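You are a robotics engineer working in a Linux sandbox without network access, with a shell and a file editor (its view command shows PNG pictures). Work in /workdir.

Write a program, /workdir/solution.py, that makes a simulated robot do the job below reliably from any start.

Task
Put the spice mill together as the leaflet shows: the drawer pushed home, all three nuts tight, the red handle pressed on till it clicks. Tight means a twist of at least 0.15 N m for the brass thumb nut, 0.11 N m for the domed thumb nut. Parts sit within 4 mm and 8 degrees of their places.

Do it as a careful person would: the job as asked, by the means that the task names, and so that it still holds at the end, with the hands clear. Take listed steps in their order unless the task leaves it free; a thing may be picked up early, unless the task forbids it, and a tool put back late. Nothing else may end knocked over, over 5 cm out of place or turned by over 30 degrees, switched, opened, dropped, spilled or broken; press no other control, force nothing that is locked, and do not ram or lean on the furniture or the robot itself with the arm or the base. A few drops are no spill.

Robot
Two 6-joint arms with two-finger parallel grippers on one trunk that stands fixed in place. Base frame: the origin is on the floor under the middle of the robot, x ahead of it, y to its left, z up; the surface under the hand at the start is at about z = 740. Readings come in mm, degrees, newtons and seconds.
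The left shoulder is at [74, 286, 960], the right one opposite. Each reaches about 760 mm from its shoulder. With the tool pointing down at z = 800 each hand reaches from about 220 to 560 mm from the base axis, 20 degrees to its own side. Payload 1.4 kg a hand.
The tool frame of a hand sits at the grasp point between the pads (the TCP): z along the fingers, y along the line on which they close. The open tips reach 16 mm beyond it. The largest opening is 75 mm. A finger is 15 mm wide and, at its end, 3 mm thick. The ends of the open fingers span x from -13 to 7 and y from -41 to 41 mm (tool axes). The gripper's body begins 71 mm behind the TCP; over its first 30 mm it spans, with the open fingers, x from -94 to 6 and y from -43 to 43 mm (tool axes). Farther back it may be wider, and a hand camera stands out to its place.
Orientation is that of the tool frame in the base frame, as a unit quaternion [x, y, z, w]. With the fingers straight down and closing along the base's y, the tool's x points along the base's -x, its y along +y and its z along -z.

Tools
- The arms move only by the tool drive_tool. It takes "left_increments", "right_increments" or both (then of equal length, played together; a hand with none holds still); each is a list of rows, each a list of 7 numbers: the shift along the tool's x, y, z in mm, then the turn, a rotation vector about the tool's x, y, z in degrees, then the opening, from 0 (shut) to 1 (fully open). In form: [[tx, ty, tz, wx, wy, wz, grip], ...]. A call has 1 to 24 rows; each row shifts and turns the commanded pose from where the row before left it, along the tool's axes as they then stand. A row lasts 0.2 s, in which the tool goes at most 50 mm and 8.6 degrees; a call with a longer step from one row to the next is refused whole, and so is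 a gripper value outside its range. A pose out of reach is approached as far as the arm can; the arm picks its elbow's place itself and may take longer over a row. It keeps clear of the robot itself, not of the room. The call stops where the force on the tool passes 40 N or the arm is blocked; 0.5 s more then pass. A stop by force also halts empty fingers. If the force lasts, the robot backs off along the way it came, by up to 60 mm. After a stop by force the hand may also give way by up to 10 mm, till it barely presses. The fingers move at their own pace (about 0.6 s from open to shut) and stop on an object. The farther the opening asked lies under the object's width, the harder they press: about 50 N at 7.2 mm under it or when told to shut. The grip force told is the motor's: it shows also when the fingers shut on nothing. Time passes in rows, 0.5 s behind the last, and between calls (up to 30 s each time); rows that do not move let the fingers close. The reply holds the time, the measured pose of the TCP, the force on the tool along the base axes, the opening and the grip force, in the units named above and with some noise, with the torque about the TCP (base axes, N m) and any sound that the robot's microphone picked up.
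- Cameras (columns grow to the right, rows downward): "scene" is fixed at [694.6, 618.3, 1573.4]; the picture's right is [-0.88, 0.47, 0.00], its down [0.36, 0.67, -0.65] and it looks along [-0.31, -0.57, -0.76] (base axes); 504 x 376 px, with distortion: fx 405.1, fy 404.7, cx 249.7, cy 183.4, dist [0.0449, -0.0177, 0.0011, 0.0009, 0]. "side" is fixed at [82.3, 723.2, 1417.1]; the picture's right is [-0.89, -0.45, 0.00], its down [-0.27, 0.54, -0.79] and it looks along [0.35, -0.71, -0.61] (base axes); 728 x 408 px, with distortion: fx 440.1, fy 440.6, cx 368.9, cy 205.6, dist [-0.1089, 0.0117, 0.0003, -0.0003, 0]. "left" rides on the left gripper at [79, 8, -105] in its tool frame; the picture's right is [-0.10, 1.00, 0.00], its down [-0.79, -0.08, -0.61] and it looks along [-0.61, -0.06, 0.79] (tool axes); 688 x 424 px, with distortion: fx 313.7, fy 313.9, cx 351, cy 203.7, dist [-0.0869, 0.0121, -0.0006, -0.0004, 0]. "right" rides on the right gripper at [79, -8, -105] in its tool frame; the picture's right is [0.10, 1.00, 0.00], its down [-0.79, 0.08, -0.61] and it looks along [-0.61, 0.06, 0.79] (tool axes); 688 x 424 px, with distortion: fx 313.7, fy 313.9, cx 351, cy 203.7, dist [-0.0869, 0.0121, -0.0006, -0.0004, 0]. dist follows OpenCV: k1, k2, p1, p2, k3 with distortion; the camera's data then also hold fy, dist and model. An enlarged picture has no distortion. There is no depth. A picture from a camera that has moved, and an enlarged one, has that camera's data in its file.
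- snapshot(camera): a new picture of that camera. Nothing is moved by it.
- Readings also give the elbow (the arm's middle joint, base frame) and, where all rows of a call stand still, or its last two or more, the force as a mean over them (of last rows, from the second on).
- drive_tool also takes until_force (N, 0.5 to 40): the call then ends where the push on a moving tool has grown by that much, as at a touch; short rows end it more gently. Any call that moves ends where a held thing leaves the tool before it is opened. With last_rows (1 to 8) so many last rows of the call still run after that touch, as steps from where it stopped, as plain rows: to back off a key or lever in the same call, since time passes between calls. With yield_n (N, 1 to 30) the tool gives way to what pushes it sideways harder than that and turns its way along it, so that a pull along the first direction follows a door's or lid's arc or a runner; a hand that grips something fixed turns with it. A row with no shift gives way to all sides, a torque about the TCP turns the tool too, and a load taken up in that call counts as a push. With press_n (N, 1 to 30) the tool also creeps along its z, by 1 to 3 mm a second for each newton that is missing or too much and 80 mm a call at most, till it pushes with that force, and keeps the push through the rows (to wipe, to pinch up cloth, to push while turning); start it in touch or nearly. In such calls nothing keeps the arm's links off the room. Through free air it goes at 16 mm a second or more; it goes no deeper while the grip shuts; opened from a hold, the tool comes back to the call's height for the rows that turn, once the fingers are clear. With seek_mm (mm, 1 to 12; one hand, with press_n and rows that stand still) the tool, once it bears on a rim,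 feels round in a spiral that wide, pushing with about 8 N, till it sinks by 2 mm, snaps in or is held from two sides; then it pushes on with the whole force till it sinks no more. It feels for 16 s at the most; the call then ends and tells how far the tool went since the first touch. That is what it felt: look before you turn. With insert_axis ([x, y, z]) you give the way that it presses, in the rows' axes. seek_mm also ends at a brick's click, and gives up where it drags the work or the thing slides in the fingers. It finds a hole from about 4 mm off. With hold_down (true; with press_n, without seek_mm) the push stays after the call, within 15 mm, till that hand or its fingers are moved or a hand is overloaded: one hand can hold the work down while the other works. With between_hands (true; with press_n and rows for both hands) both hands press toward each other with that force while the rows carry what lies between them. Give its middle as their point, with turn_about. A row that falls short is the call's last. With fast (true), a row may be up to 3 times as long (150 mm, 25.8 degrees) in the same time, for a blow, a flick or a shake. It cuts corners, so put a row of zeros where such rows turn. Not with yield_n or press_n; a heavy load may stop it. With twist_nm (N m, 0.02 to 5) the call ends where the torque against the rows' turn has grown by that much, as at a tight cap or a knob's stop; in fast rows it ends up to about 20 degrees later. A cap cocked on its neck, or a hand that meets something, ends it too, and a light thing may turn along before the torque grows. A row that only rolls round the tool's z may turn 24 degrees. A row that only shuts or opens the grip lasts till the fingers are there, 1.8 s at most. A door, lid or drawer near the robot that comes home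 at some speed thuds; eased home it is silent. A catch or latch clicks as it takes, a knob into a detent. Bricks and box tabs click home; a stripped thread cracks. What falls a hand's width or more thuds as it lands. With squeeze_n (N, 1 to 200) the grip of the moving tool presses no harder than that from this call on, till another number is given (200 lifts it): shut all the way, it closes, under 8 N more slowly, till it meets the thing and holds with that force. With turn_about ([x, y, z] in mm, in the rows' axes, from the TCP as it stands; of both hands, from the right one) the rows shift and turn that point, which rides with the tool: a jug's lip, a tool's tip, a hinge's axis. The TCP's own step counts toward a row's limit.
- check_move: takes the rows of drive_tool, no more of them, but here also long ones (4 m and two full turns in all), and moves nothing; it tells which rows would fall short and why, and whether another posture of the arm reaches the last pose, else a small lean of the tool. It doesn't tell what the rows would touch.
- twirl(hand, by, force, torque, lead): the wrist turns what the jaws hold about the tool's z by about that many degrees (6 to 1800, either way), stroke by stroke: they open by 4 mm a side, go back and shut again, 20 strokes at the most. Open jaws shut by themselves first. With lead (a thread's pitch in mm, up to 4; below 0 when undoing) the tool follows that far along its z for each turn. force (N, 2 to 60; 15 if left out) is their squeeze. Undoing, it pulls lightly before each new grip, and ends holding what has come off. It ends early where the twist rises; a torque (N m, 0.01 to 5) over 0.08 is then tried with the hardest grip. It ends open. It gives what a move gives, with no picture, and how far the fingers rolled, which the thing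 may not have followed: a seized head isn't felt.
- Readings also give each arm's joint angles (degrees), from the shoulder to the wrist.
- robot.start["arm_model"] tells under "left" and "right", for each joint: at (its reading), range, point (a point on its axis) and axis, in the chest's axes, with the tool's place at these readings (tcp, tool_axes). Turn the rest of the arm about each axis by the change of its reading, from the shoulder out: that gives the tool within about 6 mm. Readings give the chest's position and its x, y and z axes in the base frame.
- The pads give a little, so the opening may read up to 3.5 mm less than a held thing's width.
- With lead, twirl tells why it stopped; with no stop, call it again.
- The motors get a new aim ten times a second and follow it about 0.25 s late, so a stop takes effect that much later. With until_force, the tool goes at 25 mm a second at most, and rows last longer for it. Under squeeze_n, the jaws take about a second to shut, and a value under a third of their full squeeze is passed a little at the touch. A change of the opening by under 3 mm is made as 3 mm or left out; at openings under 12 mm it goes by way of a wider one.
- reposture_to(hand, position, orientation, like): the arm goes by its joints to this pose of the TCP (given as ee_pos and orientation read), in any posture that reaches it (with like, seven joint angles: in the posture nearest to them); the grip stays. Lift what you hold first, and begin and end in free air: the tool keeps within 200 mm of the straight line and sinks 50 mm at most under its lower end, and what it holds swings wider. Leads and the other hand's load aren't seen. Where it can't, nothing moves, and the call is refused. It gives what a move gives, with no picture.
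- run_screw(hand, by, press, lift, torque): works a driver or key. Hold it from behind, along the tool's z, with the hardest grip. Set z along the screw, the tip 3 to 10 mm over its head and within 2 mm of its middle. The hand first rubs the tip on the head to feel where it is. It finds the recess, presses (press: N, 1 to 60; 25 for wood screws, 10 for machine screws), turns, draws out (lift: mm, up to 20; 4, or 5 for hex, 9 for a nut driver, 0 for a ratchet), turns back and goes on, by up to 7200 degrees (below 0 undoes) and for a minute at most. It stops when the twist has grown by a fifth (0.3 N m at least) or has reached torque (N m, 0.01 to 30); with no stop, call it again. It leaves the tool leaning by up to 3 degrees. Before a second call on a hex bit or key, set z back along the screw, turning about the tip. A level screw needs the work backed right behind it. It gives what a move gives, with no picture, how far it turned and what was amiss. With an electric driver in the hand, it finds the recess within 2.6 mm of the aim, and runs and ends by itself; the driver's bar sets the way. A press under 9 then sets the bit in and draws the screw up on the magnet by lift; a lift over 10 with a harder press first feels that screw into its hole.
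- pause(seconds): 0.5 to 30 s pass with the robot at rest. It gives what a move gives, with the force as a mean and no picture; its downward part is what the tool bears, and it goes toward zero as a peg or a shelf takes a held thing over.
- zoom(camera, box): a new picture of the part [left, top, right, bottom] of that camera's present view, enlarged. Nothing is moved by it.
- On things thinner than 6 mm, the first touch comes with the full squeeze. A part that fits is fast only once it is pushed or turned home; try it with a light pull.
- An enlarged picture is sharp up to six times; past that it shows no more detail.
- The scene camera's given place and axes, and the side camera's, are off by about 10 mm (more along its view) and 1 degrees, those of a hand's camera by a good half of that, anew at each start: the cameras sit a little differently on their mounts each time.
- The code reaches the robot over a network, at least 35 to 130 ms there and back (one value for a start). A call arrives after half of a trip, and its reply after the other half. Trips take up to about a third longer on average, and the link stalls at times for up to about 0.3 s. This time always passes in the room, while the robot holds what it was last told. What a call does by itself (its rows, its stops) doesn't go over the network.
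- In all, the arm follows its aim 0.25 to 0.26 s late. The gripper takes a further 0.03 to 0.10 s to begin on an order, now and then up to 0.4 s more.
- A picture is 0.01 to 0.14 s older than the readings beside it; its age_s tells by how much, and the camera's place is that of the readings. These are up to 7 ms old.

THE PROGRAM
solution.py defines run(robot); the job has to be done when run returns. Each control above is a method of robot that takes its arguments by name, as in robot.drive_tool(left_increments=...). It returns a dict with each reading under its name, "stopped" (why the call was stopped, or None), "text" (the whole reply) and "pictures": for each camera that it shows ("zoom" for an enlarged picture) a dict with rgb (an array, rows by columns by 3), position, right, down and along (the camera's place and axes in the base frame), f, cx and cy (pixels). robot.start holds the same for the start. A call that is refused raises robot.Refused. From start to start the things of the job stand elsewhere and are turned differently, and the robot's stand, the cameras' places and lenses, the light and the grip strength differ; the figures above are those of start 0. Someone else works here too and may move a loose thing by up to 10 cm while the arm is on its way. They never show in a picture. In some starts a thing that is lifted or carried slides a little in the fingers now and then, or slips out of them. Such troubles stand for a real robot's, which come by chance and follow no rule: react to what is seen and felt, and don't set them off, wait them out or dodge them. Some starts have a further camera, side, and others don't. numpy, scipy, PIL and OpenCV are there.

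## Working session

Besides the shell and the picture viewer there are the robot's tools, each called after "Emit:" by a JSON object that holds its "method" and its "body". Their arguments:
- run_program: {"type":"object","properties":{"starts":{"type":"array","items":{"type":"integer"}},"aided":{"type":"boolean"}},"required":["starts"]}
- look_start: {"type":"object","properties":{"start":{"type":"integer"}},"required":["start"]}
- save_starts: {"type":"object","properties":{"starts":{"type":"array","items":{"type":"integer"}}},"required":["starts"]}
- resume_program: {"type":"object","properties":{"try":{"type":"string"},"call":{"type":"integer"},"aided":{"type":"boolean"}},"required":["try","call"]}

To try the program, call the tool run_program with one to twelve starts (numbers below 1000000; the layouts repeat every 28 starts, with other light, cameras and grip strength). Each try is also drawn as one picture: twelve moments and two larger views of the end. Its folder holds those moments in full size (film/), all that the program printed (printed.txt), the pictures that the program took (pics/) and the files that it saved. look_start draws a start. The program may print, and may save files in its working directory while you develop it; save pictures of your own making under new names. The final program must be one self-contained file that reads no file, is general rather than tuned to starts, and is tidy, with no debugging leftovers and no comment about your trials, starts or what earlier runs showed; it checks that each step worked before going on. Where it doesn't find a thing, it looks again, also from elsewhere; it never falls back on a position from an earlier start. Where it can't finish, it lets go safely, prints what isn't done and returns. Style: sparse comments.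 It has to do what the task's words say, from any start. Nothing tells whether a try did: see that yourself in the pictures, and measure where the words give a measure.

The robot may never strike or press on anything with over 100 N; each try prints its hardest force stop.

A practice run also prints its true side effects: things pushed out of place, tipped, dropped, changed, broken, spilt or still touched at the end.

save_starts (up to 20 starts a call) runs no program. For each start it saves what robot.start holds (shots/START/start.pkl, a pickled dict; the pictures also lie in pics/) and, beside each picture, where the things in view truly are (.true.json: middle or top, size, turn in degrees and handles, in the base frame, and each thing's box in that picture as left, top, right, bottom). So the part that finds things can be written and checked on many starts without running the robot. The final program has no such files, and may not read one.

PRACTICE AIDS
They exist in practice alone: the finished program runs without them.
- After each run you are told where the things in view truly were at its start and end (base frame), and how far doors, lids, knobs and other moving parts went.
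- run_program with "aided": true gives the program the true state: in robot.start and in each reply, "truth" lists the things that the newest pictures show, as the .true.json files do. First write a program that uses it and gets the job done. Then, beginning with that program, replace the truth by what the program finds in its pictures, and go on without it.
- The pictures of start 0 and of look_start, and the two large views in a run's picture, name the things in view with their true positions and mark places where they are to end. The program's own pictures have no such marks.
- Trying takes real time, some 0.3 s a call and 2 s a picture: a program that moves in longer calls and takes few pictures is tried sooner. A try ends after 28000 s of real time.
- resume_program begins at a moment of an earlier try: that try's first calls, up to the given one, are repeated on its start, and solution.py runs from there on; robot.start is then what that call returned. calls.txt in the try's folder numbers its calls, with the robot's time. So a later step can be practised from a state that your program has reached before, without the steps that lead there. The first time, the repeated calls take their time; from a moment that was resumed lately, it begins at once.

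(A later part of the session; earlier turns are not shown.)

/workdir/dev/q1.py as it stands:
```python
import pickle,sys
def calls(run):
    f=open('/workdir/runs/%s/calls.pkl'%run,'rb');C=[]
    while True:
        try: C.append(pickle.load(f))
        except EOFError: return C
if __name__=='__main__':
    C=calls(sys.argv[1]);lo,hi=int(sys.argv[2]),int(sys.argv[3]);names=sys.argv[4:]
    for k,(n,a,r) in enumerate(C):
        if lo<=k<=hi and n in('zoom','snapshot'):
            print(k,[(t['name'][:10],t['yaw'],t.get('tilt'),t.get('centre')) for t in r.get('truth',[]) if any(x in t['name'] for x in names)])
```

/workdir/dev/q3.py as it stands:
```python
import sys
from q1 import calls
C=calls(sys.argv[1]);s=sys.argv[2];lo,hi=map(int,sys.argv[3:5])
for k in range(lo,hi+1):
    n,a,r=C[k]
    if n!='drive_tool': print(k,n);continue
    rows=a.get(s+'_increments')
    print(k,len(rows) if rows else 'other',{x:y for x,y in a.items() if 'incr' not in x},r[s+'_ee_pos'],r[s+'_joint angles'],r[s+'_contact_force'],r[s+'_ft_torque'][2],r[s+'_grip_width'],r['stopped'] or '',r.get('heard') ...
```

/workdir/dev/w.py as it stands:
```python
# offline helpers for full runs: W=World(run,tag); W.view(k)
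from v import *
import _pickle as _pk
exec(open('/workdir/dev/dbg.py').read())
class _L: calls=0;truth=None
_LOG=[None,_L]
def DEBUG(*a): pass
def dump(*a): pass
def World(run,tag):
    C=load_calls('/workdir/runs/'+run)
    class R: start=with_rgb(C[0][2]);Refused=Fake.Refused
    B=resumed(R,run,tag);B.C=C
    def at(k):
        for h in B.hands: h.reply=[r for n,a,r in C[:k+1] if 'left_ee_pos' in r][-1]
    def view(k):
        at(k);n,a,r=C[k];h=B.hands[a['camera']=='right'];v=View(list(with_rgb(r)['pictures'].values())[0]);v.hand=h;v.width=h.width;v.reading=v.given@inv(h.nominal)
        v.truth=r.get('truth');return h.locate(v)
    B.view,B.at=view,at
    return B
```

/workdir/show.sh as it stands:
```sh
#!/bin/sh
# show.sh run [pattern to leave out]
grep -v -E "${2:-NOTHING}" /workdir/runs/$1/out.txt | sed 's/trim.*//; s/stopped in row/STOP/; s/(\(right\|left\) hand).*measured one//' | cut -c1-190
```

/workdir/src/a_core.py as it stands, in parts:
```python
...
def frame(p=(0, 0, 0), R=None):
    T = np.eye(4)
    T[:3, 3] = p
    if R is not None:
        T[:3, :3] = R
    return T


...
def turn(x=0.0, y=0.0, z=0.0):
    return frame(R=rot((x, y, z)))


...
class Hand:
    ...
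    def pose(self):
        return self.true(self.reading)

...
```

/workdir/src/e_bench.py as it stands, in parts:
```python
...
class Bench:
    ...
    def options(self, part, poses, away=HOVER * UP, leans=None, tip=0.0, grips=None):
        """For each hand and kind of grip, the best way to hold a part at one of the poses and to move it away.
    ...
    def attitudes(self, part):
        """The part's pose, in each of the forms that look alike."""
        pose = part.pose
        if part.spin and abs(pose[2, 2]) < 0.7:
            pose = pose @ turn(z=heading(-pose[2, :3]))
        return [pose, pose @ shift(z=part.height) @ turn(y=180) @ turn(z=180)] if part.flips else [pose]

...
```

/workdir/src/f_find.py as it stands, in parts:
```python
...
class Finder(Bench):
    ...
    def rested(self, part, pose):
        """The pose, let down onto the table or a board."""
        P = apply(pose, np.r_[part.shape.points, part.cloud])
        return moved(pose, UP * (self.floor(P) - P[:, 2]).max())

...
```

```bash
cd /workdir; grep -n -B7 -A16 -m1 'left the tool' runs/031_start28/out.txt | cut -c1-230; echo ......; grep -A30 -m1 'no grip can' runs/031_start28/out.txt | cut -c1-200 | head -12; echo; grep -n -B5 -A22 -m1 'left the tool' runs/031_start31/out.txt | cut -c1-230
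```

```text
20-[46 65s] found domed nut 0.51 (array([ 434.99, -580.83,  751.37]), np.float64(1.0)) [0.51 0.45 0.44 0.37 0.26 0.25]
21-[46 65s] === state 0 cpu 59
22-[46 65s] ===== step 1 put the drawer in
23-[46 65s] place [367.42 -82.76 740.  ] [530.39 -73.4  739.73] in the way {'first brass nut': np.float64(1.0), 'second brass nut': np.float64(0.5), 'handle': np.float64(1.4)}
24-[46 65s] route second brass nut right 0 0.55 0.55 False [ 357.42 -387.76  750.  ] 1.0
25-[49 101s] examine second brass nut [0.56] [ 314.09 -157.88  750.  ] [ 0.77  0.32 -0.15] 1.0
26-[54 110s] pick second brass nut right 0 off [-1.09  0.34 -0.82] width 21.3
27:[56 113s] >> drive_tool stopped in row 5 (right hand): the held thing left the tool; the commanded pose is now the measured one
28-[56 113s] TROUBLE Trouble('the right hand was stopped in row 5 (right hand): the held thing left the tool; the commanded pose is now the measured one') drive:313 < swing:410 < travel:977 < put_down:1538 < fetch:1565 < make_room
29-[69 131s] place [367.42 -82.76 740.  ] [530.39 -73.4  739.73] in the way {'first brass nut': np.float64(1.0), 'handle': np.float64(1.4)}
30-[69 131s] route first brass nut right 0 1.06 0.56 False [ 357.42 -357.76  750.  ] 1.0
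31-[71 139s] examine first brass nut [0.52] [458.62  30.36 749.7 ] [-0.09  1.57  0.12] 1.0
32-[75 145s] pick first brass nut right 0 off [ 0.22  0.09 -0.53] width 21.3
33-[79 154s] load first brass nut [0.74] (array([-0.28,  0.02, -0.12]), array([-0.04,  0.08, -0.01]))
34-[81 158s] put down first brass nut right 0 [-0.83 -1.41  0.9 ] [ 0.2 -0.5 -0.5]
35-[84 161s] place [367.42 -82.76 740.  ] [530.39 -73.4  739.73] in the way {'handle': np.float64(1.4)}
36-[84 161s] route handle right -180 1.53 0.57 False [ 417.42 -311.26  763.07] 0.0
37-[86 170s] examine handle [0.78] [ 490.63 -186.74  751.42] [ 0.78 -0.67 -1.34] 0.0
38-[91 179s] pick handle right -180 off [-0.48  0.86 -0.91] width 32.2
39-[94 184s] load handle [0.79] (array([-0.51, -0.1 , -3.16]), array([-0.24, -0.51,  0.09]))
40-[96 187s] put down handle right -180 [-1.07 -1.43 -0.25] [-0.4  1.2  2.8]
41-[99 190s] place [367.42 -82.76 740.  ] [530.39 -73.4  739.73] in the way {}
42-[99 190s] route drawer right 0 0.83 0.74 False [ 327.42 -111.61  740.  ] 1.0
43-[101 202s] examine drawer [0.58] [ 474.05 -459.85  770.76] [-0.14 -2.31  0.22] 1.0
......
[316 585s] TROUBLE Trouble('no grip can move the first brass nut') route:1079 < fetch:1560 < stack:2041 < attempt:2103
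[319 591s] TROUBLE Trouble('no grip can move the first brass nut') route:1079 < fetch:1560 < stack:2041 < attempt:2103
[321 594s] TROUBLE Trouble('no grip can move the first brass nut') route:1079 < fetch:1560 < stack:2041 < attempt:2103
[323 597s] TROUBLE Trouble('no grip can move the first brass nut') route:1079 < fetch:1560 < stack:2041 < attempt:2103
[325 599s] TROUBLE Trouble('no grip can move the first brass nut') route:1079 < fetch:1560 < stack:2041 < attempt:2103
[327 602s] TROUBLE Trouble('no grip can move the first brass nut') route:1079 < fetch:1560 < stack:2041 < attempt:2103

34-[74 140s] put down spacer right 10 [-0.67 -0.1   0.41] [-0.6 -0.4  4.3]
35-[77 144s] place [344.42 -73.37 740.  ] [ 487.72 -112.03  739.46] in the way {'ring burr': np.float64(0.8)}
36-[77 144s] route ring burr right 0 0.88 0.62 False [ 404.42 -493.37  750.  ] 1.0
37-[79 151s] examine ring burr [0.7] [422.15  14.66 757.73] [ 0.21 -1.06 -1.08] 0.95
38-[84 160s] pick ring burr right 0 off [ 1.26  0.43 -0.12] width 48.1
39:[86 167s] >> drive_tool stopped in row 22 (right hand): the held thing left the tool; the commanded pose is now the measured one
40-[86 167s] TROUBLE Trouble('the right hand was stopped in row 22 (right hand): the held thing left the tool; the commanded pose is now the measured one') drive:313 < swing:410 < travel:977 < put_down:1538 < fetch:1565 < make_roo
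41-[103 193s] examine ring burr [0.04 0.13] [ 298.91 -255.51  772.3 ] [20.17 -0.38  6.22] 0.01
42-[107 200s] examine ring burr [0.02 0.03] [ 279.02 -223.59  764.47] [ -8.46 -14.5   10.43] -0.0
43-[111 205s] examine ring burr [0.03 0.03] [ 260.45 -166.46  753.7 ] [-9.63 10.16 -0.01] 1.0
44-[116 215s] examine ring burr [0.05 0.2 ] [280.96 168.27 761.35] [ 13.65 -10.13  -3.31] 0.17
45-[161 290s] examine ring burr [0.32 0.32] [ 402.35 -497.94  763.44] [-0.52 -0.02  0.44] 1.0
46-[166 304s] examine ring burr [0.09 0.09] [531.19  38.33 765.03] [-3.63 -5.26 -9.41] 1.0
47-[172 317s] examine ring burr [0.1 0.1] [513.43  40.52 774.29] [10.95  6.79  4.03] 0.0
48-[175 324s] examine ring burr [0.06 0.08] [ 589.82 -737.76  764.17] [ 5.11  1.78 -0.35] -0.0
49-[175 324s] place [344.42 -73.37 740.  ] [ 487.72 -112.03  739.46] in the way {}
50-[175 324s] route drawer right 0 0.85 1.0 True [ 387.51 -111.44  753.36] 1.0
51-[177 328s] examine drawer [0.59] [ 323.41 -308.58  771.56] [ 0.88 -0.08  1.1 ] 1.0
52-[182 337s] pick drawer right 0 off [ 0.36 -0.18  0.21] width 12.4
53-[183 339s] tight way -2.67 [25.   17.18] slide_drawer < fit_drawer < attempt
54-[185 344s] load drawer [0.61] (array([-0.09, -0.3 ,  0.38]), array([-0.17,  0.15,  0.13]))
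55-[185 344s] mill [0.66] [1.49 0.56 0.11] [-0.08 -0.08 -0.08]
56-[189 352s] load drawer [0.59] (array([-0.02, -0.  , -0.06]), array([-0.12, -0.08,  0.01]))
57-[189 352s] mill [0.69] [ 0.13  0.04 -0.08] [-0.11 -0.05 -0.  ]
58-[192 359s] slid [-97.22  -5.38   5.21]
59-[194 361s] load drawer [0.6] (array([ 0.02, -0.  , -0.07]), array([-0.13, -0.02,  0.06]))
60-[194 361s] mill [0.66] [ 2.53 -0.4   0.34] [-0.13 -0.06  0.99]
61-[197 366s] load drawer [0.58] (array([ 0.01, -0.02,  0.03]), array([-0.09,  0.11, -0.06]))
```

```bash
cd /workdir; ./show.sh 031_start28 'load|mill \[|above|sink|slid' | sed -n '24,110p' | cut -c1-170; cat src/f_find.py
```

```text
[46 65s] route second brass nut right 0 0.55 0.55 False [ 357.42 -387.76  750.  ] 1.0
[49 101s] examine second brass nut [0.56] [ 314.09 -157.88  750.  ] [ 0.77  0.32 -0.15] 1.0
[54 110s] pick second brass nut right 0 off [-1.09  0.34 -0.82] width 21.3
[56 113s] >> drive_tool STOP 5 
[56 113s] TROUBLE Trouble('the right hand was STOP 5 ') drive:313 < swing:410 < travel:977 < put_down:1538 < fetch:1565 < make_room:1941
[69 131s] place [367.42 -82.76 740.  ] [530.39 -73.4  739.73] in the way {'first brass nut': np.float64(1.0), 'handle': np.float64(1.4)}
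[69 131s] route first brass nut right 0 1.06 0.56 False [ 357.42 -357.76  750.  ] 1.0
[71 139s] examine first brass nut [0.52] [458.62  30.36 749.7 ] [-0.09  1.57  0.12] 1.0
[75 145s] pick first brass nut right 0 off [ 0.22  0.09 -0.53] width 21.3
[81 158s] put down first brass nut right 0 [-0.83 -1.41  0.9 ] [ 0.2 -0.5 -0.5]
[84 161s] place [367.42 -82.76 740.  ] [530.39 -73.4  739.73] in the way {'handle': np.float64(1.4)}
[84 161s] route handle right -180 1.53 0.57 False [ 417.42 -311.26  763.07] 0.0
[86 170s] examine handle [0.78] [ 490.63 -186.74  751.42] [ 0.78 -0.67 -1.34] 0.0
[91 179s] pick handle right -180 off [-0.48  0.86 -0.91] width 32.2
[96 187s] put down handle right -180 [-1.07 -1.43 -0.25] [-0.4  1.2  2.8]
[99 190s] place [367.42 -82.76 740.  ] [530.39 -73.4  739.73] in the way {}
[99 190s] route drawer right 0 0.83 0.74 False [ 327.42 -111.61  740.  ] 1.0
[101 202s] examine drawer [0.58] [ 474.05 -459.85  770.76] [-0.14 -2.31  0.22] 1.0
[105 209s] pick drawer right 0 off [ 0.33 -0.36  0.57] width 4.4
[111 221s] put down drawer right 0 [-0.84  0.48  0.38] [-0.5 -0.4  1.1]
[114 224s] route drawer right 0 0.93 1.0 True [430.22 -71.76 753.85] 1.0
[116 227s] examine drawer [0.57] [ 327.02 -147.47  761.5 ] [ 0.46 -0.15  0.85] 1.0
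[121 236s] pick drawer right 0 off [ 0.84 -1.02  0.54] width 12.5
[142 270s] on mill drawer 0.28 [-57.98   0.13  12.28] [-0.63 -0.07 -1.47]
[142 270s] on mill drawer 0.27 [-58.47   0.02  12.7 ] [-0.54 -0.18 -1.47]
[142 270s] on mill drawer 0.18 [-88.12   0.44  12.  ] [ 0.01 -0.86  0.08]
[142 270s] on mill drawer 0.32 [-95.37  -0.19  11.13] [-0.03 -4.92 -1.24]
[142 270s] on mill drawer 0.53 [-104.16    1.73   10.03] [ 0.22 -3.18 -1.  ]
[142 270s] on mill drawer 0.53 [-104.22    1.76   10.01] [ 0.2  -3.07 -1.02]
[142 270s] on mill drawer 0.47 [-105.76    1.55   10.12] [-0.17 -0.73 -1.16]
[149 284s] on mill drawer 0.6 [-62.03   0.15  12.12] [-0.19  1.56  0.44]
[149 284s] === state 1 cpu 90
[149 284s] ===== step 2 draw the mill within reach
[149 284s] place [367.42 -82.76 740.  ] [538.17 -73.71 738.93] in the way {}
[155 295s] pick body right 26 off [ 0.41 -0.53 -0.74] width 51.5
[160 304s] === state 2 cpu 91
[160 304s] ===== step 3 put the ring burr in
[160 304s] route ring burr left 0 0.76 1.97 True [376.64 -82.83 799.49] 1.0
[163 311s] examine ring burr [0.69] [324.41 199.15 758.66] [ 1.81 -0.4  -0.23] 0.96
[166 316s] pick ring burr left 0 off [0.71 0.32 0.36] width 48.1
[186 348s] on mill ring burr 0.75 [ 0.13 -0.19 60.31] [0.35 0.37 0.24]
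[186 348s] === state 3 cpu 94
[186 348s] ===== step 4 put the spindle in
[186 348s] route spindle left 34 1.18 1.13 True [376.41 -82.59 791.9 ] 1.0
[188 352s] examine spindle [0.8] [591.64 116.91 814.02] [0.14 2.38 0.1 ] 1.0
[193 362s] pick spindle left 34 off [-0.59  0.21 -0.3 ] width 7.0
[207 390s] wiggle 2.5 [-1.2   3.08  0.29] [-0.1 -0.5  0. ]
[211 393s] on mill spindle 0.58 [-0.06 -0.03 52.14] [0.01 0.1  0.07]
[211 393s] === state 4 cpu 95
[211 393s] ===== step 5 put the hopper on
[211 393s] route hopper left 26 1.02 1.37 True [378.13 -81.68 815.76] 1.0
[213 400s] examine hopper [0.7] [478.93 340.13 775.68] [0.54 0.84 0.48] 1.0
[218 409s] pick hopper left 26 off [-0.87 -0.12 -0.23] width 19.5
[243 456s] on mill hopper 0.66 [-0.37  0.63 76.54] [-0.22 -0.1   0.25]
[243 456s] === state 5 cpu 99
[243 456s] ===== step 6 put the first washer on
[243 456s] route first washer left 1 1.36 1.02 True [321.1  -30.2  824.56] 1.0
[245 461s] examine first washer [0.51] [385.86 264.14 759.61] [ 1.6   0.01 -0.06] 1.0
[250 470s] pick first washer left 1 off [-0.61 -0.17  0.09] width 19.8
[264 493s] on mill first washer 0.66 [-53.96  53.51  80.73] [-0.07  0.28 -0.01]
[264 493s] === state 6 cpu 102
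[264 493s] ===== step 7 put the second washer on
[264 493s] route second washer left 26 1.88 2.2 True [ 432.14 -135.16  824.41] 1.0
[266 499s] examine second washer [0.64] [384.43 204.94 759.74] [1.54 0.94 0.04] 1.0
[271 508s] pick second washer left 26 off [-0.06  0.02 -0.19] width 19.2
[293 546s] on mill second washer 0.71 [ 54.02 -54.09  80.48] [ 0.36  0.23 -0.05]
[293 546s] === state 7 cpu 104
[293 546s] ===== step 8 put the first brass nut on
[293 546s] route first brass nut right 0 0.56 0.69 True [321.17 -28.55 830.75] 1.0
[296 554s] examine first brass nut [0.61] [ 356.31 -359.29  760.24] [-0.41 -0.01  0.24] 1.0
[300 561s] pick first brass nut right 0 off [-0.09  0.13  0.15] width 21.3
[302 564s] >> drive_tool STOP 4 
[302 564s] TROUBLE Trouble('the right hand was STOP 4 ') drive:313 < swing:410 < travel:977 < stack:2043 < attempt:2103
[316 585s] TROUBLE Trouble('no grip can move the first brass nut') route:1079 < fetch:1560 < stack:2041 < attempt:2103
[319 591s] TROUBLE Trouble('no grip can move the first brass nut') route:1079 < fetch:1560 < stack:2041 < attempt:2103
[321 594s] TROUBLE Trouble('no grip can move the first brass nut') route:1079 < fetch:1560 < stack:2041 < attempt:2103
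[323 597s] TROUBLE Trouble('no grip can move the first brass nut') route:1079 < fetch:1560 < stack:2041 < attempt:2103
[325 599s] TROUBLE Trouble('no grip can move the first brass nut') route:1079 < fetch:1560 < stack:2041 < attempt:2103
[327 602s] TROUBLE Trouble('no grip can move the first brass nut') route:1079 < fetch:1560 < stack:2041 < attempt:2103


# ---------------------------------------------------------------- finding things

SURE = 0.6


def tint(rgb):
    logs = np.log(rgb + 5)
    return np.stack([logs[..., 1], logs[..., 0] - logs[..., 1], logs[..., 2] - logs[..., 1]], axis=-1)


def likeness(tints, colour):
    """How well (0 to 1) tints go with a colour."""
    allowed = np.r_[0.6, 0.12 + 0.22 * np.abs(colour[1:])] * (1.4 if colour == STEEL else 1)
    return 1 / (1 + (((tints - colour) / allowed) ** 2).sum(-1) ** 2)


class Chart:
    """The table as from straight above, put together from several views: its tints and how busy it looks."""

    CELL = 2.5

    def __init__(self, views):
        x, y = np.mgrid[120:800:self.CELL, -880:680:self.CELL]
        self.places = np.dstack([x, y, np.full_like(x, TABLE + 14)])
        merits = np.zeros((len(views), *x.shape), np.float32)
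        for merit, view in zip(merits, views):
            uv = view.project(self.places)
            merit += unit(view.pose[:3, 3] - self.places)[..., 2] * view.inside(uv) * view.sample(view.clear(4), uv)
        best = np.argsort(merits, axis=0)[:-4:-1].astype(np.uint8)
        merits = np.take_along_axis(merits, best, 0)
        best, layers = np.where(merits > 0.3, best, best[:1]), np.zeros((*best.shape, 4), np.float32)
        for k, view in enumerate(views):
            power = view.gradient(0)[..., 2]
            layer = np.dstack([tint(view.level(0)), cv2.GaussianBlur(power / (power + 0.03), (0, 0), 2)])
            np.copyto(layers, view.sample(layer, view.project(self.places)), where=(best == k)[..., None])
        self.seen = merits[0] > 0.3
        self.tints, self.busy = np.median(layers[..., :3], axis=0), np.median(layers[..., 3], axis=0) * self.seen

    def blur(self, image, size):
        return cv2.GaussianBlur(image.astype(np.float32), (0, 0), size / self.CELL)

    def mean(self, image, side):
        return cv2.blur(image.astype(np.float32), (int(side / self.CELL),) * 2)

    def peaks(self, image, apart, count):
        """The places where the image is highest."""
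        image, found = image.copy(), []
        while len(found) < count and image.max() > 0:
            found.append(self.places.reshape(-1, 3)[image.argmax()])
            image[np.linalg.norm(self.places - found[-1], axis=2) < apart] = 0
        return found


def score(found):
    return found[0]


def facing(views, point, count):
    """The views that show a point best, the best one last."""
    def merit(view):
        eye = view.pose[:3, 3]
        shows = view.inside(view.project(point), 12) and not hidden(eye, point[None], view.blocks)[0]
        return shows * view.f[0] * (eye - point)[2] / norm(eye - point) ** 2

    return [view for view in sorted(views, key=merit)[-count:] if merit(view) > 0]


def glance(shape, views, pose, reach, others):
    """Shifts a shape over the table to where the views show its edges best. Returns how well, and the pose."""
    ticks = np.linspace(-reach, reach, 11)
    shifts = np.array([(x, y, 0) for x in ticks for y in ticks])
    total, count = np.zeros(len(shifts)), 1e-6
    for view in views:
        size = view.f[0] / norm(view.pose[:3, 3] - pose[:3, 3])
        level = int(np.clip(np.log2(size * reach / 10 + 1e-3) + 0.5, 0, 3))
        edges = Edges(view, shape, pose, others, size * np.ptp(shape.points, axis=0).max() / 14, 60)
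        if len(edges.P) > 8:
            uv = view.project(apply(pose, edges.P) + shifts[:, None]) / 2 ** level
            total += edge_strength(view.sample(view.gradient(level), uv), edges.normal).sum(1)
            count += len(edges.P)
    return total.max() / count, moved(pose, shifts[total.argmax()])


def skyward(eye, P, mesh):
    """How far (0 to 1) a mirror turns the ways from the eye to some points away from the table."""
    corners = mesh[0][mesh[1]] - eye
    corners = corners[np.linalg.det(corners) < -1e-3]
    shares = (P - eye) @ np.linalg.inv(corners).transpose(2, 1, 0)
    nearness = shares.sum(0) * (shares.min(0) >= 0)
    rays, normals = unit(P - eye), unit(np.cross(corners[:, 1] - corners[:, 0], corners[:, 2] - corners[:, 0]))[nearness.argmax(1)]
    return nearness.any(1) * np.clip(0.95 + 0.9 * (rays[:, 2] - 2 * (rays * normals).sum(1) * normals[:, 2]), 0, 1)


def gleam(shape, views, pose, reach, others):
    """Like glance, for a polished shape whose edges hardly show: it goes by the room and the lamps that are mirrored in it."""
    ticks, step = np.linspace(-reach, reach, 9), np.ptp(shape.points, axis=0).max() / 12.5
    shifts = np.array([(x, y, 0) for x in ticks for y in ticks])
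    grid = step * np.array([(x, y) for x in range(-9, 10) for y in range(-9, 10) if x * x + y * y < 85])
    total, count = np.zeros(len(shifts)), 1e-6
    for view in views:
        eye, P = view.pose[:3, 3], apply(pose, (shape.points.min(0) + shape.points.max(0)) / 2) + grid @ view.pose[:3, :2].T
        P = P[~hidden(eye, P, view.blocks + others)]
        sky = skyward(eye, P, shape.at(pose))
        if 25 < sky.sum() < 0.6 * len(P):
            level = int(np.clip(np.log2(view.f[0] * step / norm(eye - P[0])), 0, 3))
            tints = tint(view.sample(view.level(level), view.project(P + shifts[:, None]) / 2 ** level))
            blue = tints[..., 0] + tints[..., 2]
            lamp = tints[np.arange(len(shifts)), (blue * (sky > 0.5)).argmax(1)]
            glint = np.clip((lamp[:, 0] + lamp[:, 2] - np.percentile(blue, 75, axis=1)) / 0.6, 0, 1) / (1 + ((lamp[:, 1:] / 0.25) ** 2).sum(1) ** 2)
            tints, sky = tints - tints.mean(1, keepdims=True), unit(sky - sky.mean())
            weights = np.linalg.solve(tints.transpose(0, 2, 1) @ tints + 0.03 * np.eye(3), (sky @ tints)[..., None])
            total += glint * ((tints @ weights)[..., 0] @ sky)
            count += 1
    return total.max() / count, moved(pose, shifts[total.argmax()])


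class Finder(Bench):
    """Finds the boards and the parts in pictures."""

    def near(self, point, *but):
        """Meshes that may hide something at a point."""
        meshes = [part.mesh for part in self.placed(*but)] + self.holders
        meshes = [mesh for mesh in meshes if np.linalg.norm(mesh[0] - point, axis=1).min() < 110]
        return meshes + [hand.part.shape.at(hand.pose @ hand.load) for hand in self.hands if hand.part and hand.part not in but]

    def rested(self, part, pose):
        """The pose, let down onto the table or a board."""
        P = apply(pose, np.r_[part.shape.points, part.cloud])
        return moved(pose, UP * (self.floor(P) - P[:, 2]).max())

    def tipped(self, part, pose):
        """The pose of a part that has tipped over a board's edge, in a list that is empty if there is no edge."""
        middle, size = apply(pose, part.box.mean(0)), np.ptp(part.box, axis=0).max()
        ring = np.array([direction(a) for a in range(0, 360, 10)])
        slope = (self.floor(middle + (size / 2 + 5) * ring) - TABLE) @ ring
        for tilt in np.arange(590 / size, 36 if norm(slope) > 1 else 0, 2):
            T = self.rested(part, frame(middle, rot(np.cross(unit(slope), UP) * tilt)) @ frame(-middle) @ pose)
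            if apply(T, part.shape.points)[:, 2].min() < TABLE + 1:
                return [T]
        return []

    def adjust(self, part, views, pose, spread, yaw=8.0):
        """Fits a loose part near a pose. Returns how well it shows, and the pose."""
        middle, upright = apply(pose, part.box.mean(0)), abs(pose[2, 2]) > 0.7
        askew = abs(wrap(angle(pose[:3, 2], UP), 90)) > 3 or part.name == 'spindle' and not upright
        others = self.near(middle, part)
        for reach in (1.6 * spread, 2) if part.polished else ():
            (bright, pose), spread = gleam(part.shape, views, pose, reach, others), 1
        spread = (spread, spread, *((2.5, 6, 6) if askew else (1, 0.7, 0.7)), 0.1 if part.spin and upright else yaw)
        seen, motion = refit([part.shape.at(pose)], views, frame(middle), spread, others)
        if part.polished:
            return bright * (0.35 + 0.7 * seen), motion @ pose
        return seen * (0.5 + 0.5 * self.coloured(part, views, motion @ pose, others)), motion @ pose

    def coloured(self, part, views, pose, others):
        """How well the views show the part's colour at a pose."""
        P = apply(pose, part.cloud[::len(part.cloud) // 60 + 1] * 0.8 + part.box.mean(0) * 0.2)
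        tints = [view.sample(view.level(0), view.project(P)[None])[0, ~hidden(view.pose[:3, 3], P, view.blocks + others)] for view in views]
        return likeness(np.median(tint(np.vstack(tints)), axis=0), part.colour) if sum(map(len, tints)) else 0.0

    def postures(self, part, at):
        """The ways in which a part may rest at a place."""
        centred = frame(-part.box.mean(0))
        poses = [standing(at, yaw) @ centred for yaw in ((0,) if part.spin else range(-45, 46 if part is self.body else 315, 15))]
        if part.spin:
            poses += [lying(part, at, yaw) for yaw in range(0, 180 if part.flips else 360, 30) if part.height > 10]
            if not part.flips and part.name.endswith(('brass nut', 'burr')):
                poses.append(frame(at) @ turn(y=180) @ centred)
        return [self.rested(part, pose) for pose in poses]

    def identify(self, part, views, at, reach):
        """The way of resting near a place that fits the views best: how well, and the pose."""
        others = self.near(at, part)
        found = [(gleam if part.polished else glance)(part.shape, views[-3:], pose, reach, others) for pose in self.postures(part, at)]
        poses = [self.rested(part, pose) for _, pose in found[:part.spin] + sorted(found[part.spin:], key=score)[-2:]]
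        poses += [T for pose in (poses[0], poses[-1]) for T in self.tipped(part, pose)]
        return max((self.adjust(part, views, pose, max(reach / 4, 3), 10) for pose in poses), key=score)

    def find_boards(self, views, chart):
        shape = Shape(block((-150, 150), (-150, 150), (-10, 0), 20))
        boards, busy = [], np.minimum(chart.busy, 0.4)
        outline = chart.mean(busy, 324) * 324 ** 2 - chart.mean(busy, 276) * 276 ** 2
        for colour in (GREEN, CREAM):
            cover = chart.mean(likeness(chart.tints, colour) * chart.seen, 300) * (outline / 28800 - chart.mean(busy, 276))
            if boards:
                cover *= np.linalg.norm(chart.places - boards[0][:3, 3] - (0, 590, 0), axis=2) < 110
            at = chart.peaks(cover, 1, 1)[0] - 4 * UP
            seeing = facing(views, at, 6)
            pose = max((glance(shape, seeing, standing(at, yaw), 40, []) for yaw in range(-12, 13, 3)), key=score)[1]
            pose, seen = fit(shape, seeing, pose, (6, 6, 0.3, 0.1, 0.1, 2))
            note('board', seen)
            if seen < 0.3:
                raise Trouble('a parts board was not found')
            boards.append(level(pose, TABLE + 10))
        self.set_boards(*boards)

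    def open_table(self, chart, *but):
        """Mask of the places on the table where no part or holder is known to be."""
        x, y = (chart.places - self.centre)[..., :2].transpose(2, 0, 1)
        things = np.vstack([self.fixed, *(apply(part.pose, part.cloud) for part in self.placed(*but))])
        free = cKDTree(things[things[:, 2] > TABLE + 11, :2]).query(chart.places[..., :2], distance_upper_bound=8)[0] > 7
        return free & chart.seen & (x > -225) & (x < np.where(abs(y) < 225, 165, 300)) & (abs(y) < 720)

    def cluttered(self, chart, free):
        """Mask of the wide, busy patches that are no parts."""
        busy = (chart.busy > 0.12) & free
        return (chart.mean(chart.mean(busy, 120) > 0.7, 130) > 0) & (chart.mean(busy, 25) > 0.6)

    def overlaps(self, part, pose):
        middle = apply(pose, part.box.mean(0))
        return any(norm((other.middle - middle)[:2]) < np.ptp(other.box, axis=0).min() / 2 + 6 for other in self.placed(part))

    def hints(self, part, views, chart):
        """Places where a part may be: first those that stand out most in its colour, then those that show most of its shape."""
        size, free = np.sort(np.ptp(part.box, axis=0))[1:].prod() ** 0.5 / 2, self.open_table(chart, part)
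        like = likeness(chart.tints, part.colour) * free
        like = np.maximum(chart.blur(like, size * 0.6) - 0.5 * chart.blur(like, size * 2.5), 0) + 0.1 * (part.colour == STEEL)
        busy = np.maximum(chart.blur(chart.busy * free, size * 0.8) - 0.7 * chart.blur(chart.busy * free, size * 2.5), 0) + 0.05
        x, y = (chart.places - self.centre)[..., :2].transpose(2, 0, 1)
        unlikely = self.cluttered(chart, free) | (x < -195) | (abs(y) > 620)
        peaks = chart.peaks(like * busy * free * np.where(unlikely, 0.3, 1), size + 8, 60 if part.spin else 8)
        yield from ((at, max(8, 0.6 * size)) for at in peaks[:3])
        scan = gleam if part.polished else glance
        looks = [scan(part.shape, facing(views, at, 3), self.postures(part, at)[0], max(10, 0.6 * size), []) for at in peaks[3:]]
        for _, pose in sorted(looks, key=score)[:-7:-1]:
            yield apply(pose, part.box.mean(0)), max(8, 0.6 * size)

    def candidates(self, part, views, chart):
        """Likely poses of a part with how well each fits, the best first."""
        found = [self.adjust(part, seeing, pose, 3, 3) for pose in self.homes(part)
                 if (seeing := facing(views, apply(pose, part.box.mean(0)), 4)) and not self.overlaps(part, pose)]
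        for at, reach in self.hints(part, views, chart) if max(found, key=score, default=(0,))[0] < 0.4 else ():
            if seeing := facing(views, at, 4):
                found += [f for f in [self.identify(part, seeing, at, reach)] if not self.overlaps(part, f[1])]
            if max(found, key=score, default=(0,))[0] > SURE:
                break
        return sorted((f for f in found if f[0] > 0.22), key=score, reverse=True)

    def find_all(self, views):
        """Finds the boards and the parts, the plainest first. Returns the parts that are in doubt, with their likely poses."""
        chart, doubtful = Chart(views), {}
        self.find_boards(views, chart)
        for part in self.parts.values():
            found = self.candidates(part, views, chart)
            seen, part.pose = found[0] if found else (0, None)
            note('found', part.name, seen, part.pose is not None and (part.middle, round(part.pose[2, 2], 2)), np.array([f[0] for f in found]))
            if seen < 0.5:
                doubtful[part] = found
        clutter = chart.places[::2, ::2][self.cluttered(chart, self.open_table(chart))[::2, ::2]] + 6 * UP
        self.clutter = clutter[[all(norm((P - part.middle)[:2]) > part.radius + 25 for part in self.placed()) for P in clutter]]
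        return doubtful
```

```bash
cd /workdir/dev; export OMP_NUM_THREADS=1; python3 q1.py 031_start28 296 318 'brass th' red | cut -c1-260; python3 q3.py 031_start28 right 299 304;  python3 q3.py 031_start28 right 53 57; python3 q1.py 031_start28 57 68 'brass th' | cut -c1-260;
```

```text
296 [('brass thum', -21.0, 180, [394.0, -250.0, 760.0]), ('brass thum', -131.0, 0, [363.0, -349.0, 760.0]), ('red crank ', -179.0, 90, [423.0, -318.0, 763.0])]
309 [('brass thum', -21.0, 180, [394.0, -250.0, 760.0]), ('brass thum', 123.0, 180, [381.0, -304.0, 760.0]), ('red crank ', -179.0, 90, [422.0, -318.0, 763.0])]
311 [('brass thum', -21.0, 180, [394.0, -250.0, 760.0]), ('brass thum', 123.0, 180, [381.0, -304.0, 760.0]), ('red crank ', -179.0, 90, [422.0, -318.0, 763.0])]
313 [('brass thum', -21.0, 180, [394.0, -250.0, 760.0]), ('brass thum', 123.0, 180, [381.0, -304.0, 760.0]), ('red crank ', -179.0, 90, [422.0, -318.0, 763.0])]
316 [('brass thum', -21.0, 180, [394.0, -250.0, 760.0]), ('brass thum', 123.0, 180, [381.0, -304.0, 760.0]), ('red crank ', -179.0, 90, [422.0, -318.0, 763.0])]
299 10 {} [364.2, -350.8, 772.2] [-10.3, 32.2, 0.0, 113.9, 32.6, 87.2, -4.5] [-0.7, 0.7, 0.1] -0.01 34.3   
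300 2 {} [364.1, -350.4, 771.9] [-10.2, 32.2, 0.0, 114.0, 32.5, 87.5, -4.3] [0.2, -0.4, 0.3] 0.01 21.3   
301 6 {} [364.9, -349.9, 813.4] [-10.1, 26.6, 0.0, 111.3, 40.7, 87.4, -4.1] [-0.6, -0.1, -0.4] -0.02 21.3   
302 18 {} [370.9, -348.1, 933.4] [-9.7, 18.2, 0.0, 93.8, 66.5, 87.4, -3.8] [-1.0, 0.4, -0.4] -0.02 0.0 stopped in row 4 (right hand): the held thing left the tool; the commanded pose is now the measured one  
303 other {} [370.9, -348.6, 933.2] [-9.8, 18.2, 0.0, 93.8, 66.5, 87.4, -3.8] [-0.3, -0.4, -0.1] 0.0 0.0   
304 2 {} [370.5, -347.3, 932.3] [-9.5, 18.2, 0.0, 94.1, 66.3, 87.4, -3.6] [1.6, -0.9, 1.1] 0.03 0.0   
53 10 {} [312.8, -143.9, 763.1] [29.4, 31.8, 0.0, 117.7, 29.2, 87.0, 4.4] [-0.3, 0.0, 0.7] 0.05 35.1   
54 2 {} [312.8, -143.6, 763.2] [29.4, 31.8, 0.0, 117.7, 29.1, 87.0, 4.4] [-0.1, 0.0, 0.0] 0.03 21.3   
55 6 {} [313.2, -142.6, 805.0] [29.5, 25.5, 0.0, 115.4, 37.5, 87.0, 4.5] [-1.8, -1.2, -0.3] 0.04 21.3   
56 10 {} [367.4, -267.6, 834.9] [4.1, 24.1, 0.0, 109.4, 45.1, 87.6, 3.8] [-0.7, -0.1, -0.1] -0.01 0.0 stopped in row 5 (right hand): the held thing left the tool; the commanded pose is now the measured one  
57 other {} [367.6, -268.5, 835.0] [4.1, 24.1, 0.0, 109.4, 45.0, 87.6, 3.7] [-0.9, -0.3, -0.1] 0.03 0.0   
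63 [('brass thum', -21.0, 180, [394.0, -250.0, 760.0]), ('brass thum', 18.0, 0, [459.0, 41.0, 750.0])]
65 [('brass thum', -21.0, 180, [394.0, -250.0, 760.0]), ('brass thum', 18.0, 0, [459.0, 41.0, 750.0])]
67 [('brass thum', -21.0, 180, [394.0, -250.0, 760.0]), ('brass thum', 18.0, 0, [459.0, 41.0, 750.0])]
```

```bash
cd /workdir/dev; export OMP_NUM_THREADS=1; cat > t13.py <<'E'
from w import *
import time
B=World('031_start28',7);B.at(316)
P=B.parts;n=P['first brass nut']
n.pose=B.rested(n,frame((374,-314,760))@turn(y=180))
print(P['second brass nut'].pose.round(1),P['handle'].middle)
t=time.time();here=B.options(n,B.attitudes(n));print({k:round(o.cost,1) for k,o in here.items()},time.time()-t)
rests=B.rests(n,[]);print(len(rests),time.time()-t)
for puts,takes in rests[:20]:
    o=next(iter(takes.values()),None)
    print(o and (o.pose[:3,3].round(),o.pose[:3,2].round(1)),{k[0][0]+str(k[1]):round(o.cost,1) for k,o in puts.items()})
E
python3 t13.py | cut -c1-330 | sed 's/np.float64//g'
```

```text
[[  -1.     0.     0.   388.3]
 [   0.     1.     0.  -261.1]
 [  -0.     0.    -1.   770.9]
 [   0.     0.     0.     1. ]] [ 416.33 -329.19  763.06]
{} 0.12929534912109375
54 5.725214242935181
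(array([327.,  62., 740.]), array([0., 0., 1.])) {'r50': (2.7), 'l50': (2.8), 'l-50': (2.9), 'r-50': (3.5), 'r60': (3.1), 'l60': (3.2), 'r10': (0.6), 'r0': (0.7), 'l0': (0.8), 'r18': (0.7), 'l10': (0.9), 'l-10': np.float
(array([317.,  62., 751.]), array([1., 0., 0.])) {'r-180': (1.4), 'l180': (0.9), 'l128': (3.7), 'r128': (3.7), 'l135': (3.4), 'r135': (3.4)}
(array([320.,  55., 751.]), array([0.7, 0.7, 0. ])) {'r105': (0.8), 'r90': (0.8), 'l90': (0.9), 'l75': (1.1), 'l105': (1.1), 'r120': (1.1), 'l-75': (1.1), 'l60': (2.2), 'r128': (2.7), 'l120': (1.5), 'l-60': (1.7), 'l128'
(array([327.,  52., 751.]), array([0., 1., 0.])) {'l180': (1.4), 'r180': (1.6), 'l-75': (2.1), 'l-60': (2.3), 'l-50': (2.9), 'r-180': (2.2)}
(array([334.,  55., 751.]), array([-0.7,  0.7,  0. ])) {'r180': (0.6), 'l180': (0.8), 'l-180': (1.1)}
(array([337.,  62., 751.]), array([-1.,  0.,  0.])) {'l-90': (0.9), 'r180': (1.4), 'l-180': (0.9), 'l-75': (1.0), 'r-90': (1.0), 'r-75': (1.1), 'l-105': (1.7), 'l-60': (1.4), 'r-60': (1.4), 'r-105': (2.1), 'l-50': (1.5),
(array([334.,  69., 751.]), array([-0.7, -0.7,  0. ])) {'r-90': (0.7), 'r-75': (0.7), 'l-90': (0.8), 'l-105': (0.9), 'l-75': (1.0), 'r-60': (1.5), 'l105': (1.1), 'l-120': (1.8), 'l-60': (1.8), 'l120': (1.6), 'l128': (2.3
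(array([327.,  72., 751.]), array([-0., -1.,  0.])) {'l-180': (1.4), 'r-90': (1.8), 'r-180': (1.6), 'l105': (0.8), 'l120': (1.2), 'l128': (1.4), 'r180': (2.2)}
(array([320.,  69., 751.]), array([ 0.7, -0.7,  0. ])) {'r-180': (0.6), 'l-180': (0.8), 'l180': (1.1)}
(array([ 402., -433.,  750.]), array([0., 0., 1.])) {'r50': (1.9), 'r-50': (2.9), 'r60': (3.1), 'r-60': (3.3), 'r0': (0.6), 'r10': (0.6), 'r18': (0.7), 'r-10': (0.7), 'r26': (0.9), 'r-20': (1.0), 'r34': (1.1), 'r42': np.
(array([ 392., -433.,  761.]), array([1., 0., 0.])) {'r90': (0.6), 'r105': (0.7), 'r180': (0.8), 'r75': (0.9), 'r-180': (1.0), 'r120': (1.0), 'r128': (1.3), 'r135': (1.6)}
(array([ 395., -440.,  761.]), array([0.7, 0.7, 0. ])) {'r180': (0.7), 'r90': (0.7), 'r105': (0.8), 'r75': (0.9), 'r120': (1.2), 'r-105': (1.3), 'r128': (1.5), 'r-120': (1.5), 'r-90': (1.8), 'r135': (1.8)}
(array([ 402., -443.,  761.]), array([0., 1., 0.])) {'r180': (0.6), 'r-90': (0.8), 'r-105': (0.9), 'r-75': (0.9), 'r90': (1.0), 'r75': (1.0), 'r-60': (1.3), 'r-120': (1.3), 'r60': (1.9), 'r105': (1.3), 'r-50': (1.7), 'r1
(array([ 409., -440.,  761.]), array([-0.7,  0.7,  0. ])) {'r-90': (0.6), 'r-75': (0.7), 'r180': (0.7), 'r-105': (0.9), 'r-60': (1.1), 'r-180': (1.3), 'r-50': (1.5)}
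(array([ 412., -433.,  761.]), array([-1.,  0.,  0.])) {'r-90': (0.6), 'r-75': (0.7), 'r-180': (0.8), 'r-105': (0.9), 'r180': (1.0), 'r-60': (1.1), 'r-50': (1.4)}
(array([ 409., -426.,  761.]), array([-0.7, -0.7,  0. ])) {'r-180': (0.7), 'r-90': (0.7), 'r-75': (0.9), 'r-105': (0.9), 'r-60': (1.2), 'r-120': (2.6), 'r75': (1.3), 'r60': (1.5), 'r-50': (1.6), 'r55': (1.6), 'r90': (1.6
(array([ 402., -423.,  761.]), array([-0., -1.,  0.])) {'r-180': (0.6), 'r90': (0.8), 'r105': (0.9), 'r75': (0.9), 'r-90': (1.1), 'r-105': (1.1), 'r120': (1.3), 'r60': (1.3), 'r-75': (1.4), 'r55': (1.5), 'r128': (1.6), '
(array([ 395., -426.,  761.]), array([ 0.7, -0.7,  0. ])) {'r90': (0.7), 'r105': (0.7), 'r-180': (0.7), 'r75': (0.9), 'r120': (1.1), 'r180': (1.3), 'r128': (1.4), 'r135': (1.7)}
(array([402., 107., 750.]), array([0., 0., 1.])) {'l50': (1.8), 'r50': (1.9), 'l-50': (2.9), 'l60': (3.0), 'r60': (3.1), 'r-50': (3.1), 'r-60': (3.4), 'l10': (0.6), 'l0': (0.6), 'l18': (0.7), 'l-10': (0.8), 'r18': np.flo
(array([392., 107., 761.]), array([1., 0., 0.])) {'l90': (0.7), 'l105': (0.7), 'l180': (0.8), 'r-180': (1.0), 'l120': (1.1), 'l75': (1.2), 'r120': (1.2), 'l-180': (1.3), 'l128': (1.3), 'r128': (1.5), 'l135': (1.6), 'r135
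```

```bash
cd /workdir; for s in 37 40; do echo "#### $s"; ./show.sh 031_start$s 'mill \[' | sed -n '/===== step 18/,$p' | head -48 | cut -c1-170; done
```

```text
#### 37
[756 1443s] ===== step 18 put the handle on
[758 1446s] crank 0.76 -91.03 [  0.36  -0.68 147.73] droop 3.75 2
[758 1446s] route handle right -50 1.46 2.01 True [ 357.08 -190.5   890.59] 1.0
[760 1450s] examine handle [0.5] [ 614.82 -325.64  760.79] [-3.94  3.83 -1.41] 0.0
[765 1460s] pick handle right -50 off [ 2.77 -0.75  0.87] width 24.6
[769 1468s] load handle [0.66] (array([-1.35, -0.17,  0.03]), array([-0.13,  3.29, -0.1 ]))
[774 1477s] load handle [0.62] (array([-0.19,  0.07,  0.07]), array([0.08, 0.39, 0.03]))
[774 1477s] above [ 0.07 -0.43 16.93]
[775 1480s] sink 8 [ 3.   -0.04 12.26]
[776 1484s] wiggle 2.5 [ 0.48 -0.39 13.18] [-0.9 -0.6  1.3]
[777 1486s] sink 8 [ 3.38  0.33 12.47]
[778 1491s] wiggle 5.0 [-2.88  0.12  6.93] [-0.3 -1.2  0.7]
[779 1493s] sink 1 [-1.83 -0.31 -2.08]
[781 1495s] >> drive_tool heard: thud, thud
[782 1496s] >> drive_tool heard: thud, thud, thud
[783 1496s] crank 0.67 -82.78 [  0.43  -1.13 147.8 ] droop 2.88 2
[784 1496s] on mill handle 0.06 [ 11.3  -88.67 151.23] [-0.13 -0.19  0.01]
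[788 1502s] on mill handle 0.21 [ 11.82 -88.74 154.12] [ 0.02  0.28 -0.04]
[788 1502s] on mill handle 0.19 [ 11.14 -88.34 162.65] [-0.82 -0.55  0.03]
[788 1502s] on mill handle 0.19 [ 11.02 -88.49 164.05] [-0.4  -0.85 -0.27]
[788 1502s] TROUBLE Trouble('the handle is not on its seat') stack:2063 < put_on_handle:2067 < attempt:2103
[800 1520s] examine handle [0.08 0.07] [ 704.62 -552.53  753.41] [ 5.88 -3.07  0.4 ] 0.0
[802 1522s] examine handle [0.08 0.09] [ 720.01 -621.47  753.39] [11.27 -3.85  0.09] -0.0
[804 1523s] examine handle [0.07 0.08] [ 722.58 -556.12  753.03] [-9.97  0.12  0.35] 0.0
[808 1528s] examine handle [0.06 0.06] [ 607.03 -493.89  762.29] [-10.63   4.61  -0.85] -0.0
[852 1597s] examine handle [0.08 0.08] [ 658.55 -586.66  753.17] [ 2.78 -7.53 -0.05] 0.0
[856 1602s] examine handle [0.06 0.07] [ 664.95 -533.77  753.26] [1.19 0.88 0.16] 0.0
[858 1604s] examine handle [0.08 0.16] [ 706.28 -551.37  753.45] [ 3.08 -7.62  0.26] -0.0
[860 1606s] examine handle [0.12 0.16] [ 716.31 -686.57  753.01] [ 2.49 -0.51 -0.35] -0.0
[862 1610s] crank 0.78 -82.81 [  0.25  -1.28 147.68] droop 4.07 2
[907 1682s] examine handle [0.09 0.1 ] [ 662.13 -536.61  753.17] [-1.94 -1.98 -0.18] -0.0
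[909 1684s] examine handle [0.08 0.08] [ 655.48 -580.88  753.75] [-1.57 -0.99  0.29] 0.0
[911 1686s] examine handle [0.1  0.09] [ 698.05 -556.67  752.99] [ -7.75 -11.54  -0.35] 0.0
[913 1688s] examine handle [0.1  0.11] [ 673.2  -664.45  753.01] [-7.49 -0.2  -0.  ] 0.0
[913 1688s] TROUBLE Trouble('the handle is nowhere to be seen') find:1398 < stack:2039 < put_on_handle:2067 < attempt:2103
[918 1697s] crank 0.75 -82.73 [  0.45  -1.35 147.84] droop 4.06 2
[962 1767s] examine handle [0.08 0.08] [ 658.34 -586.56  753.4 ] [ 2.25 -7.19  0.12] -0.0
[966 1772s] examine handle [0.05 0.07] [ 665.14 -538.88  751.55] [ 1.15 -4.25 -1.59] 0.0
[968 1774s] examine handle [0.08 0.15] [ 705.2  -551.45  752.97] [ 0.53 -7.2   0.07] 0.0
[972 1780s] examine handle [0.08 0.08] [ 569.61 -534.55  755.42] [ 4.17 13.92 -0.83] 1.0
[972 1780s] TROUBLE Trouble('the handle is nowhere to be seen') find:1398 < stack:2039 < put_on_handle:2067 < attempt:2103
[977 1788s] crank 0.78 -82.81 [  0.56  -1.4  147.93] droop 4.15 2
[1022 1860s] examine handle [0.09 0.09] [ 662.79 -535.44  753.49] [-1.19 -0.96  0.24] -0.0
[1024 1862s] examine handle [0.08 0.07] [ 656.35 -587.56  753.51] [-0.6  -8.03  0.23] 0.0
[1026 1863s] examine handle [0.06 0.08] [ 725.67 -560.8   752.96] [9.89 1.95 0.01] -0.0
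[1028 1865s] examine handle [0.13 0.2 ] [ 675.73 -646.43  756.29] [-10.88  -1.06   2.97] 1.0
[1028 1865s] TROUBLE Trouble('the handle is nowhere to be seen') find:1398 < stack:2039 < put_on_handle:2067 < attempt:2103
[1033 1873s] crank 0.79 -82.69 [  0.36  -1.23 147.8 ] droop 4.62 2
#### 40
[842 1646s] ===== step 18 put the handle on
[844 1650s] crank 0.67 -96.0 [ -0.12  -0.39 147.7 ] droop 2.75 2
[844 1650s] route handle right -50 1.44 2.03 True [ 352.95 -152.51  892.85] 1.0
[846 1655s] examine handle [0.53] [ 457.62 -549.27  752.5 ] [-0.4   0.74 -0.15] 0.0
[851 1664s] pick handle right -50 off [ 0.49 -0.16 -0.11] width 24.7
[855 1672s] load handle [0.64] (array([-2.24, -0.1 , -0.52]), array([-0.12,  4.98, -0.1 ]))
[860 1682s] load handle [0.61] (array([-0.2 ,  0.1 ,  0.01]), array([-0.11,  0.21, -0.13]))
[860 1682s] above [ 0.88  0.7  17.52]
[864 1690s] load handle [0.61] (array([-0.22,  0.06,  0.2 ]), array([0.15, 0.27, 0.09]))
[864 1690s] above [ 0.11 -0.31 18.28]
[865 1692s] sink 8 [ 1.5  -0.57 10.15]
[866 1697s] wiggle 2.5 [-0.65 -0.55 10.64] [-0.1 -0.8  1.5]
[867 1698s] sink 8 [1.57 0.41 9.52]
[868 1699s] sink 1 [ 5.54 -0.34  9.21]
[869 1704s] wiggle 2.5 [ 0.43 -0.82 10.02] [-0.3 -0.2  1.1]
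[870 1706s] sink 1 [ 4.5  -1.1   9.36]
[871 1711s] wiggle 5.0 [-1.31 -1.65  9.73] [-1.  -1.6  2.7]
[872 1712s] sink 1 [ 3.62 -2.43  9.28]
[874 1714s] load handle [0.62] (array([-0.14, -0.01,  0.34]), array([ 0.1 , -0.03,  0.05]))
[876 1716s] load handle [0.61] (array([-0.06,  0.06, -0.04]), array([ 0.07, -0.27,  0.07]))
[876 1716s] above [-1.21 -0.25 18.84]
[879 1721s] load handle [0.61] (array([-0.13,  0.04,  0.14]), array([0.13, 0.03, 0.14]))
[879 1721s] above [ 1.28 -0.5  17.52]
[883 1729s] load handle [0.63] (array([-0.1 ,  0.02,  0.12]), array([ 0.12, -0.03,  0.13]))
[883 1729s] above [-0.84 -0.08 18.38]
[884 1731s] sink 8 [ 1.65  0.23 10.58]
[885 1736s] wiggle 2.5 [-0.65 -0.29 11.32] [-1.1 -1.5  0.7]
[886 1738s] sink 8 [ 1.73 -0.9  10.58]
[887 1742s] wiggle 5.0 [-1.38 -1.6  11.04] [-1.  -1.9 -0.1]
[888 1744s] sink 8 [ 0.76 -1.38 10.79]
[890 1745s] load handle [0.68] (array([-0.08, -0.04,  0.25]), array([0.06, 0.07, 0.06]))
[895 1755s] load handle [0.62] (array([-0.12,  0.07,  0.02]), array([ 0.16, -0.27,  0.16]))
[895 1755s] above [ 0.34  0.3  18.36]
[896 1757s] sink 8 [1.44 0.24 9.92]
[897 1762s] wiggle 2.5 [-0.58 -0.93 10.39] [-2.1 -1.1 -0.1]
[898 1763s] sink 8 [ 2.64 -0.63  9.69]
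[899 1764s] sink 1 [ 5.74 -1.06  8.59]
[900 1769s] wiggle 2.5 [-0.18 -0.45  9.88] [-0.5 -0.8  1.7]
[901 1771s] sink 1 [ 4.41 -0.22  8.82]
[902 1776s] wiggle 5.0 [-0.82 -2.52  9.44] [-1.4 -2.   2.4]
[903 1777s] sink 1 [ 3.75 -2.16  8.87]
[904 1779s] TROUBLE Trouble('the handle does not go down') stack:2050 < put_on_handle:2067 < attempt:2103
[909 1788s] load handle [0.67] (array([-0.1 ,  0.03,  0.11]), array([ 0.08,  0.12, -0.  ]))
[911 1791s] put down handle right -50 [-2.2  -1.98  0.9 ] [-0.2  0.7  3. ]
[916 1798s] crank 0.77 -94.4 [ -0.62  -0.45 147.52] droop 3.48 2
[916 1798s] route handle right -50 1.44 2.02 True [ 354.73 -152.87  891.24] 1.0
[918 1803s] examine handle [0.51] [ 454.94 -556.59  752.36] [-2.68 -7.32 -0.15] 0.0
[918 1803s] route handle right -50 1.45 2.02 True [ 354.73 -152.87  891.24] 1.0
```

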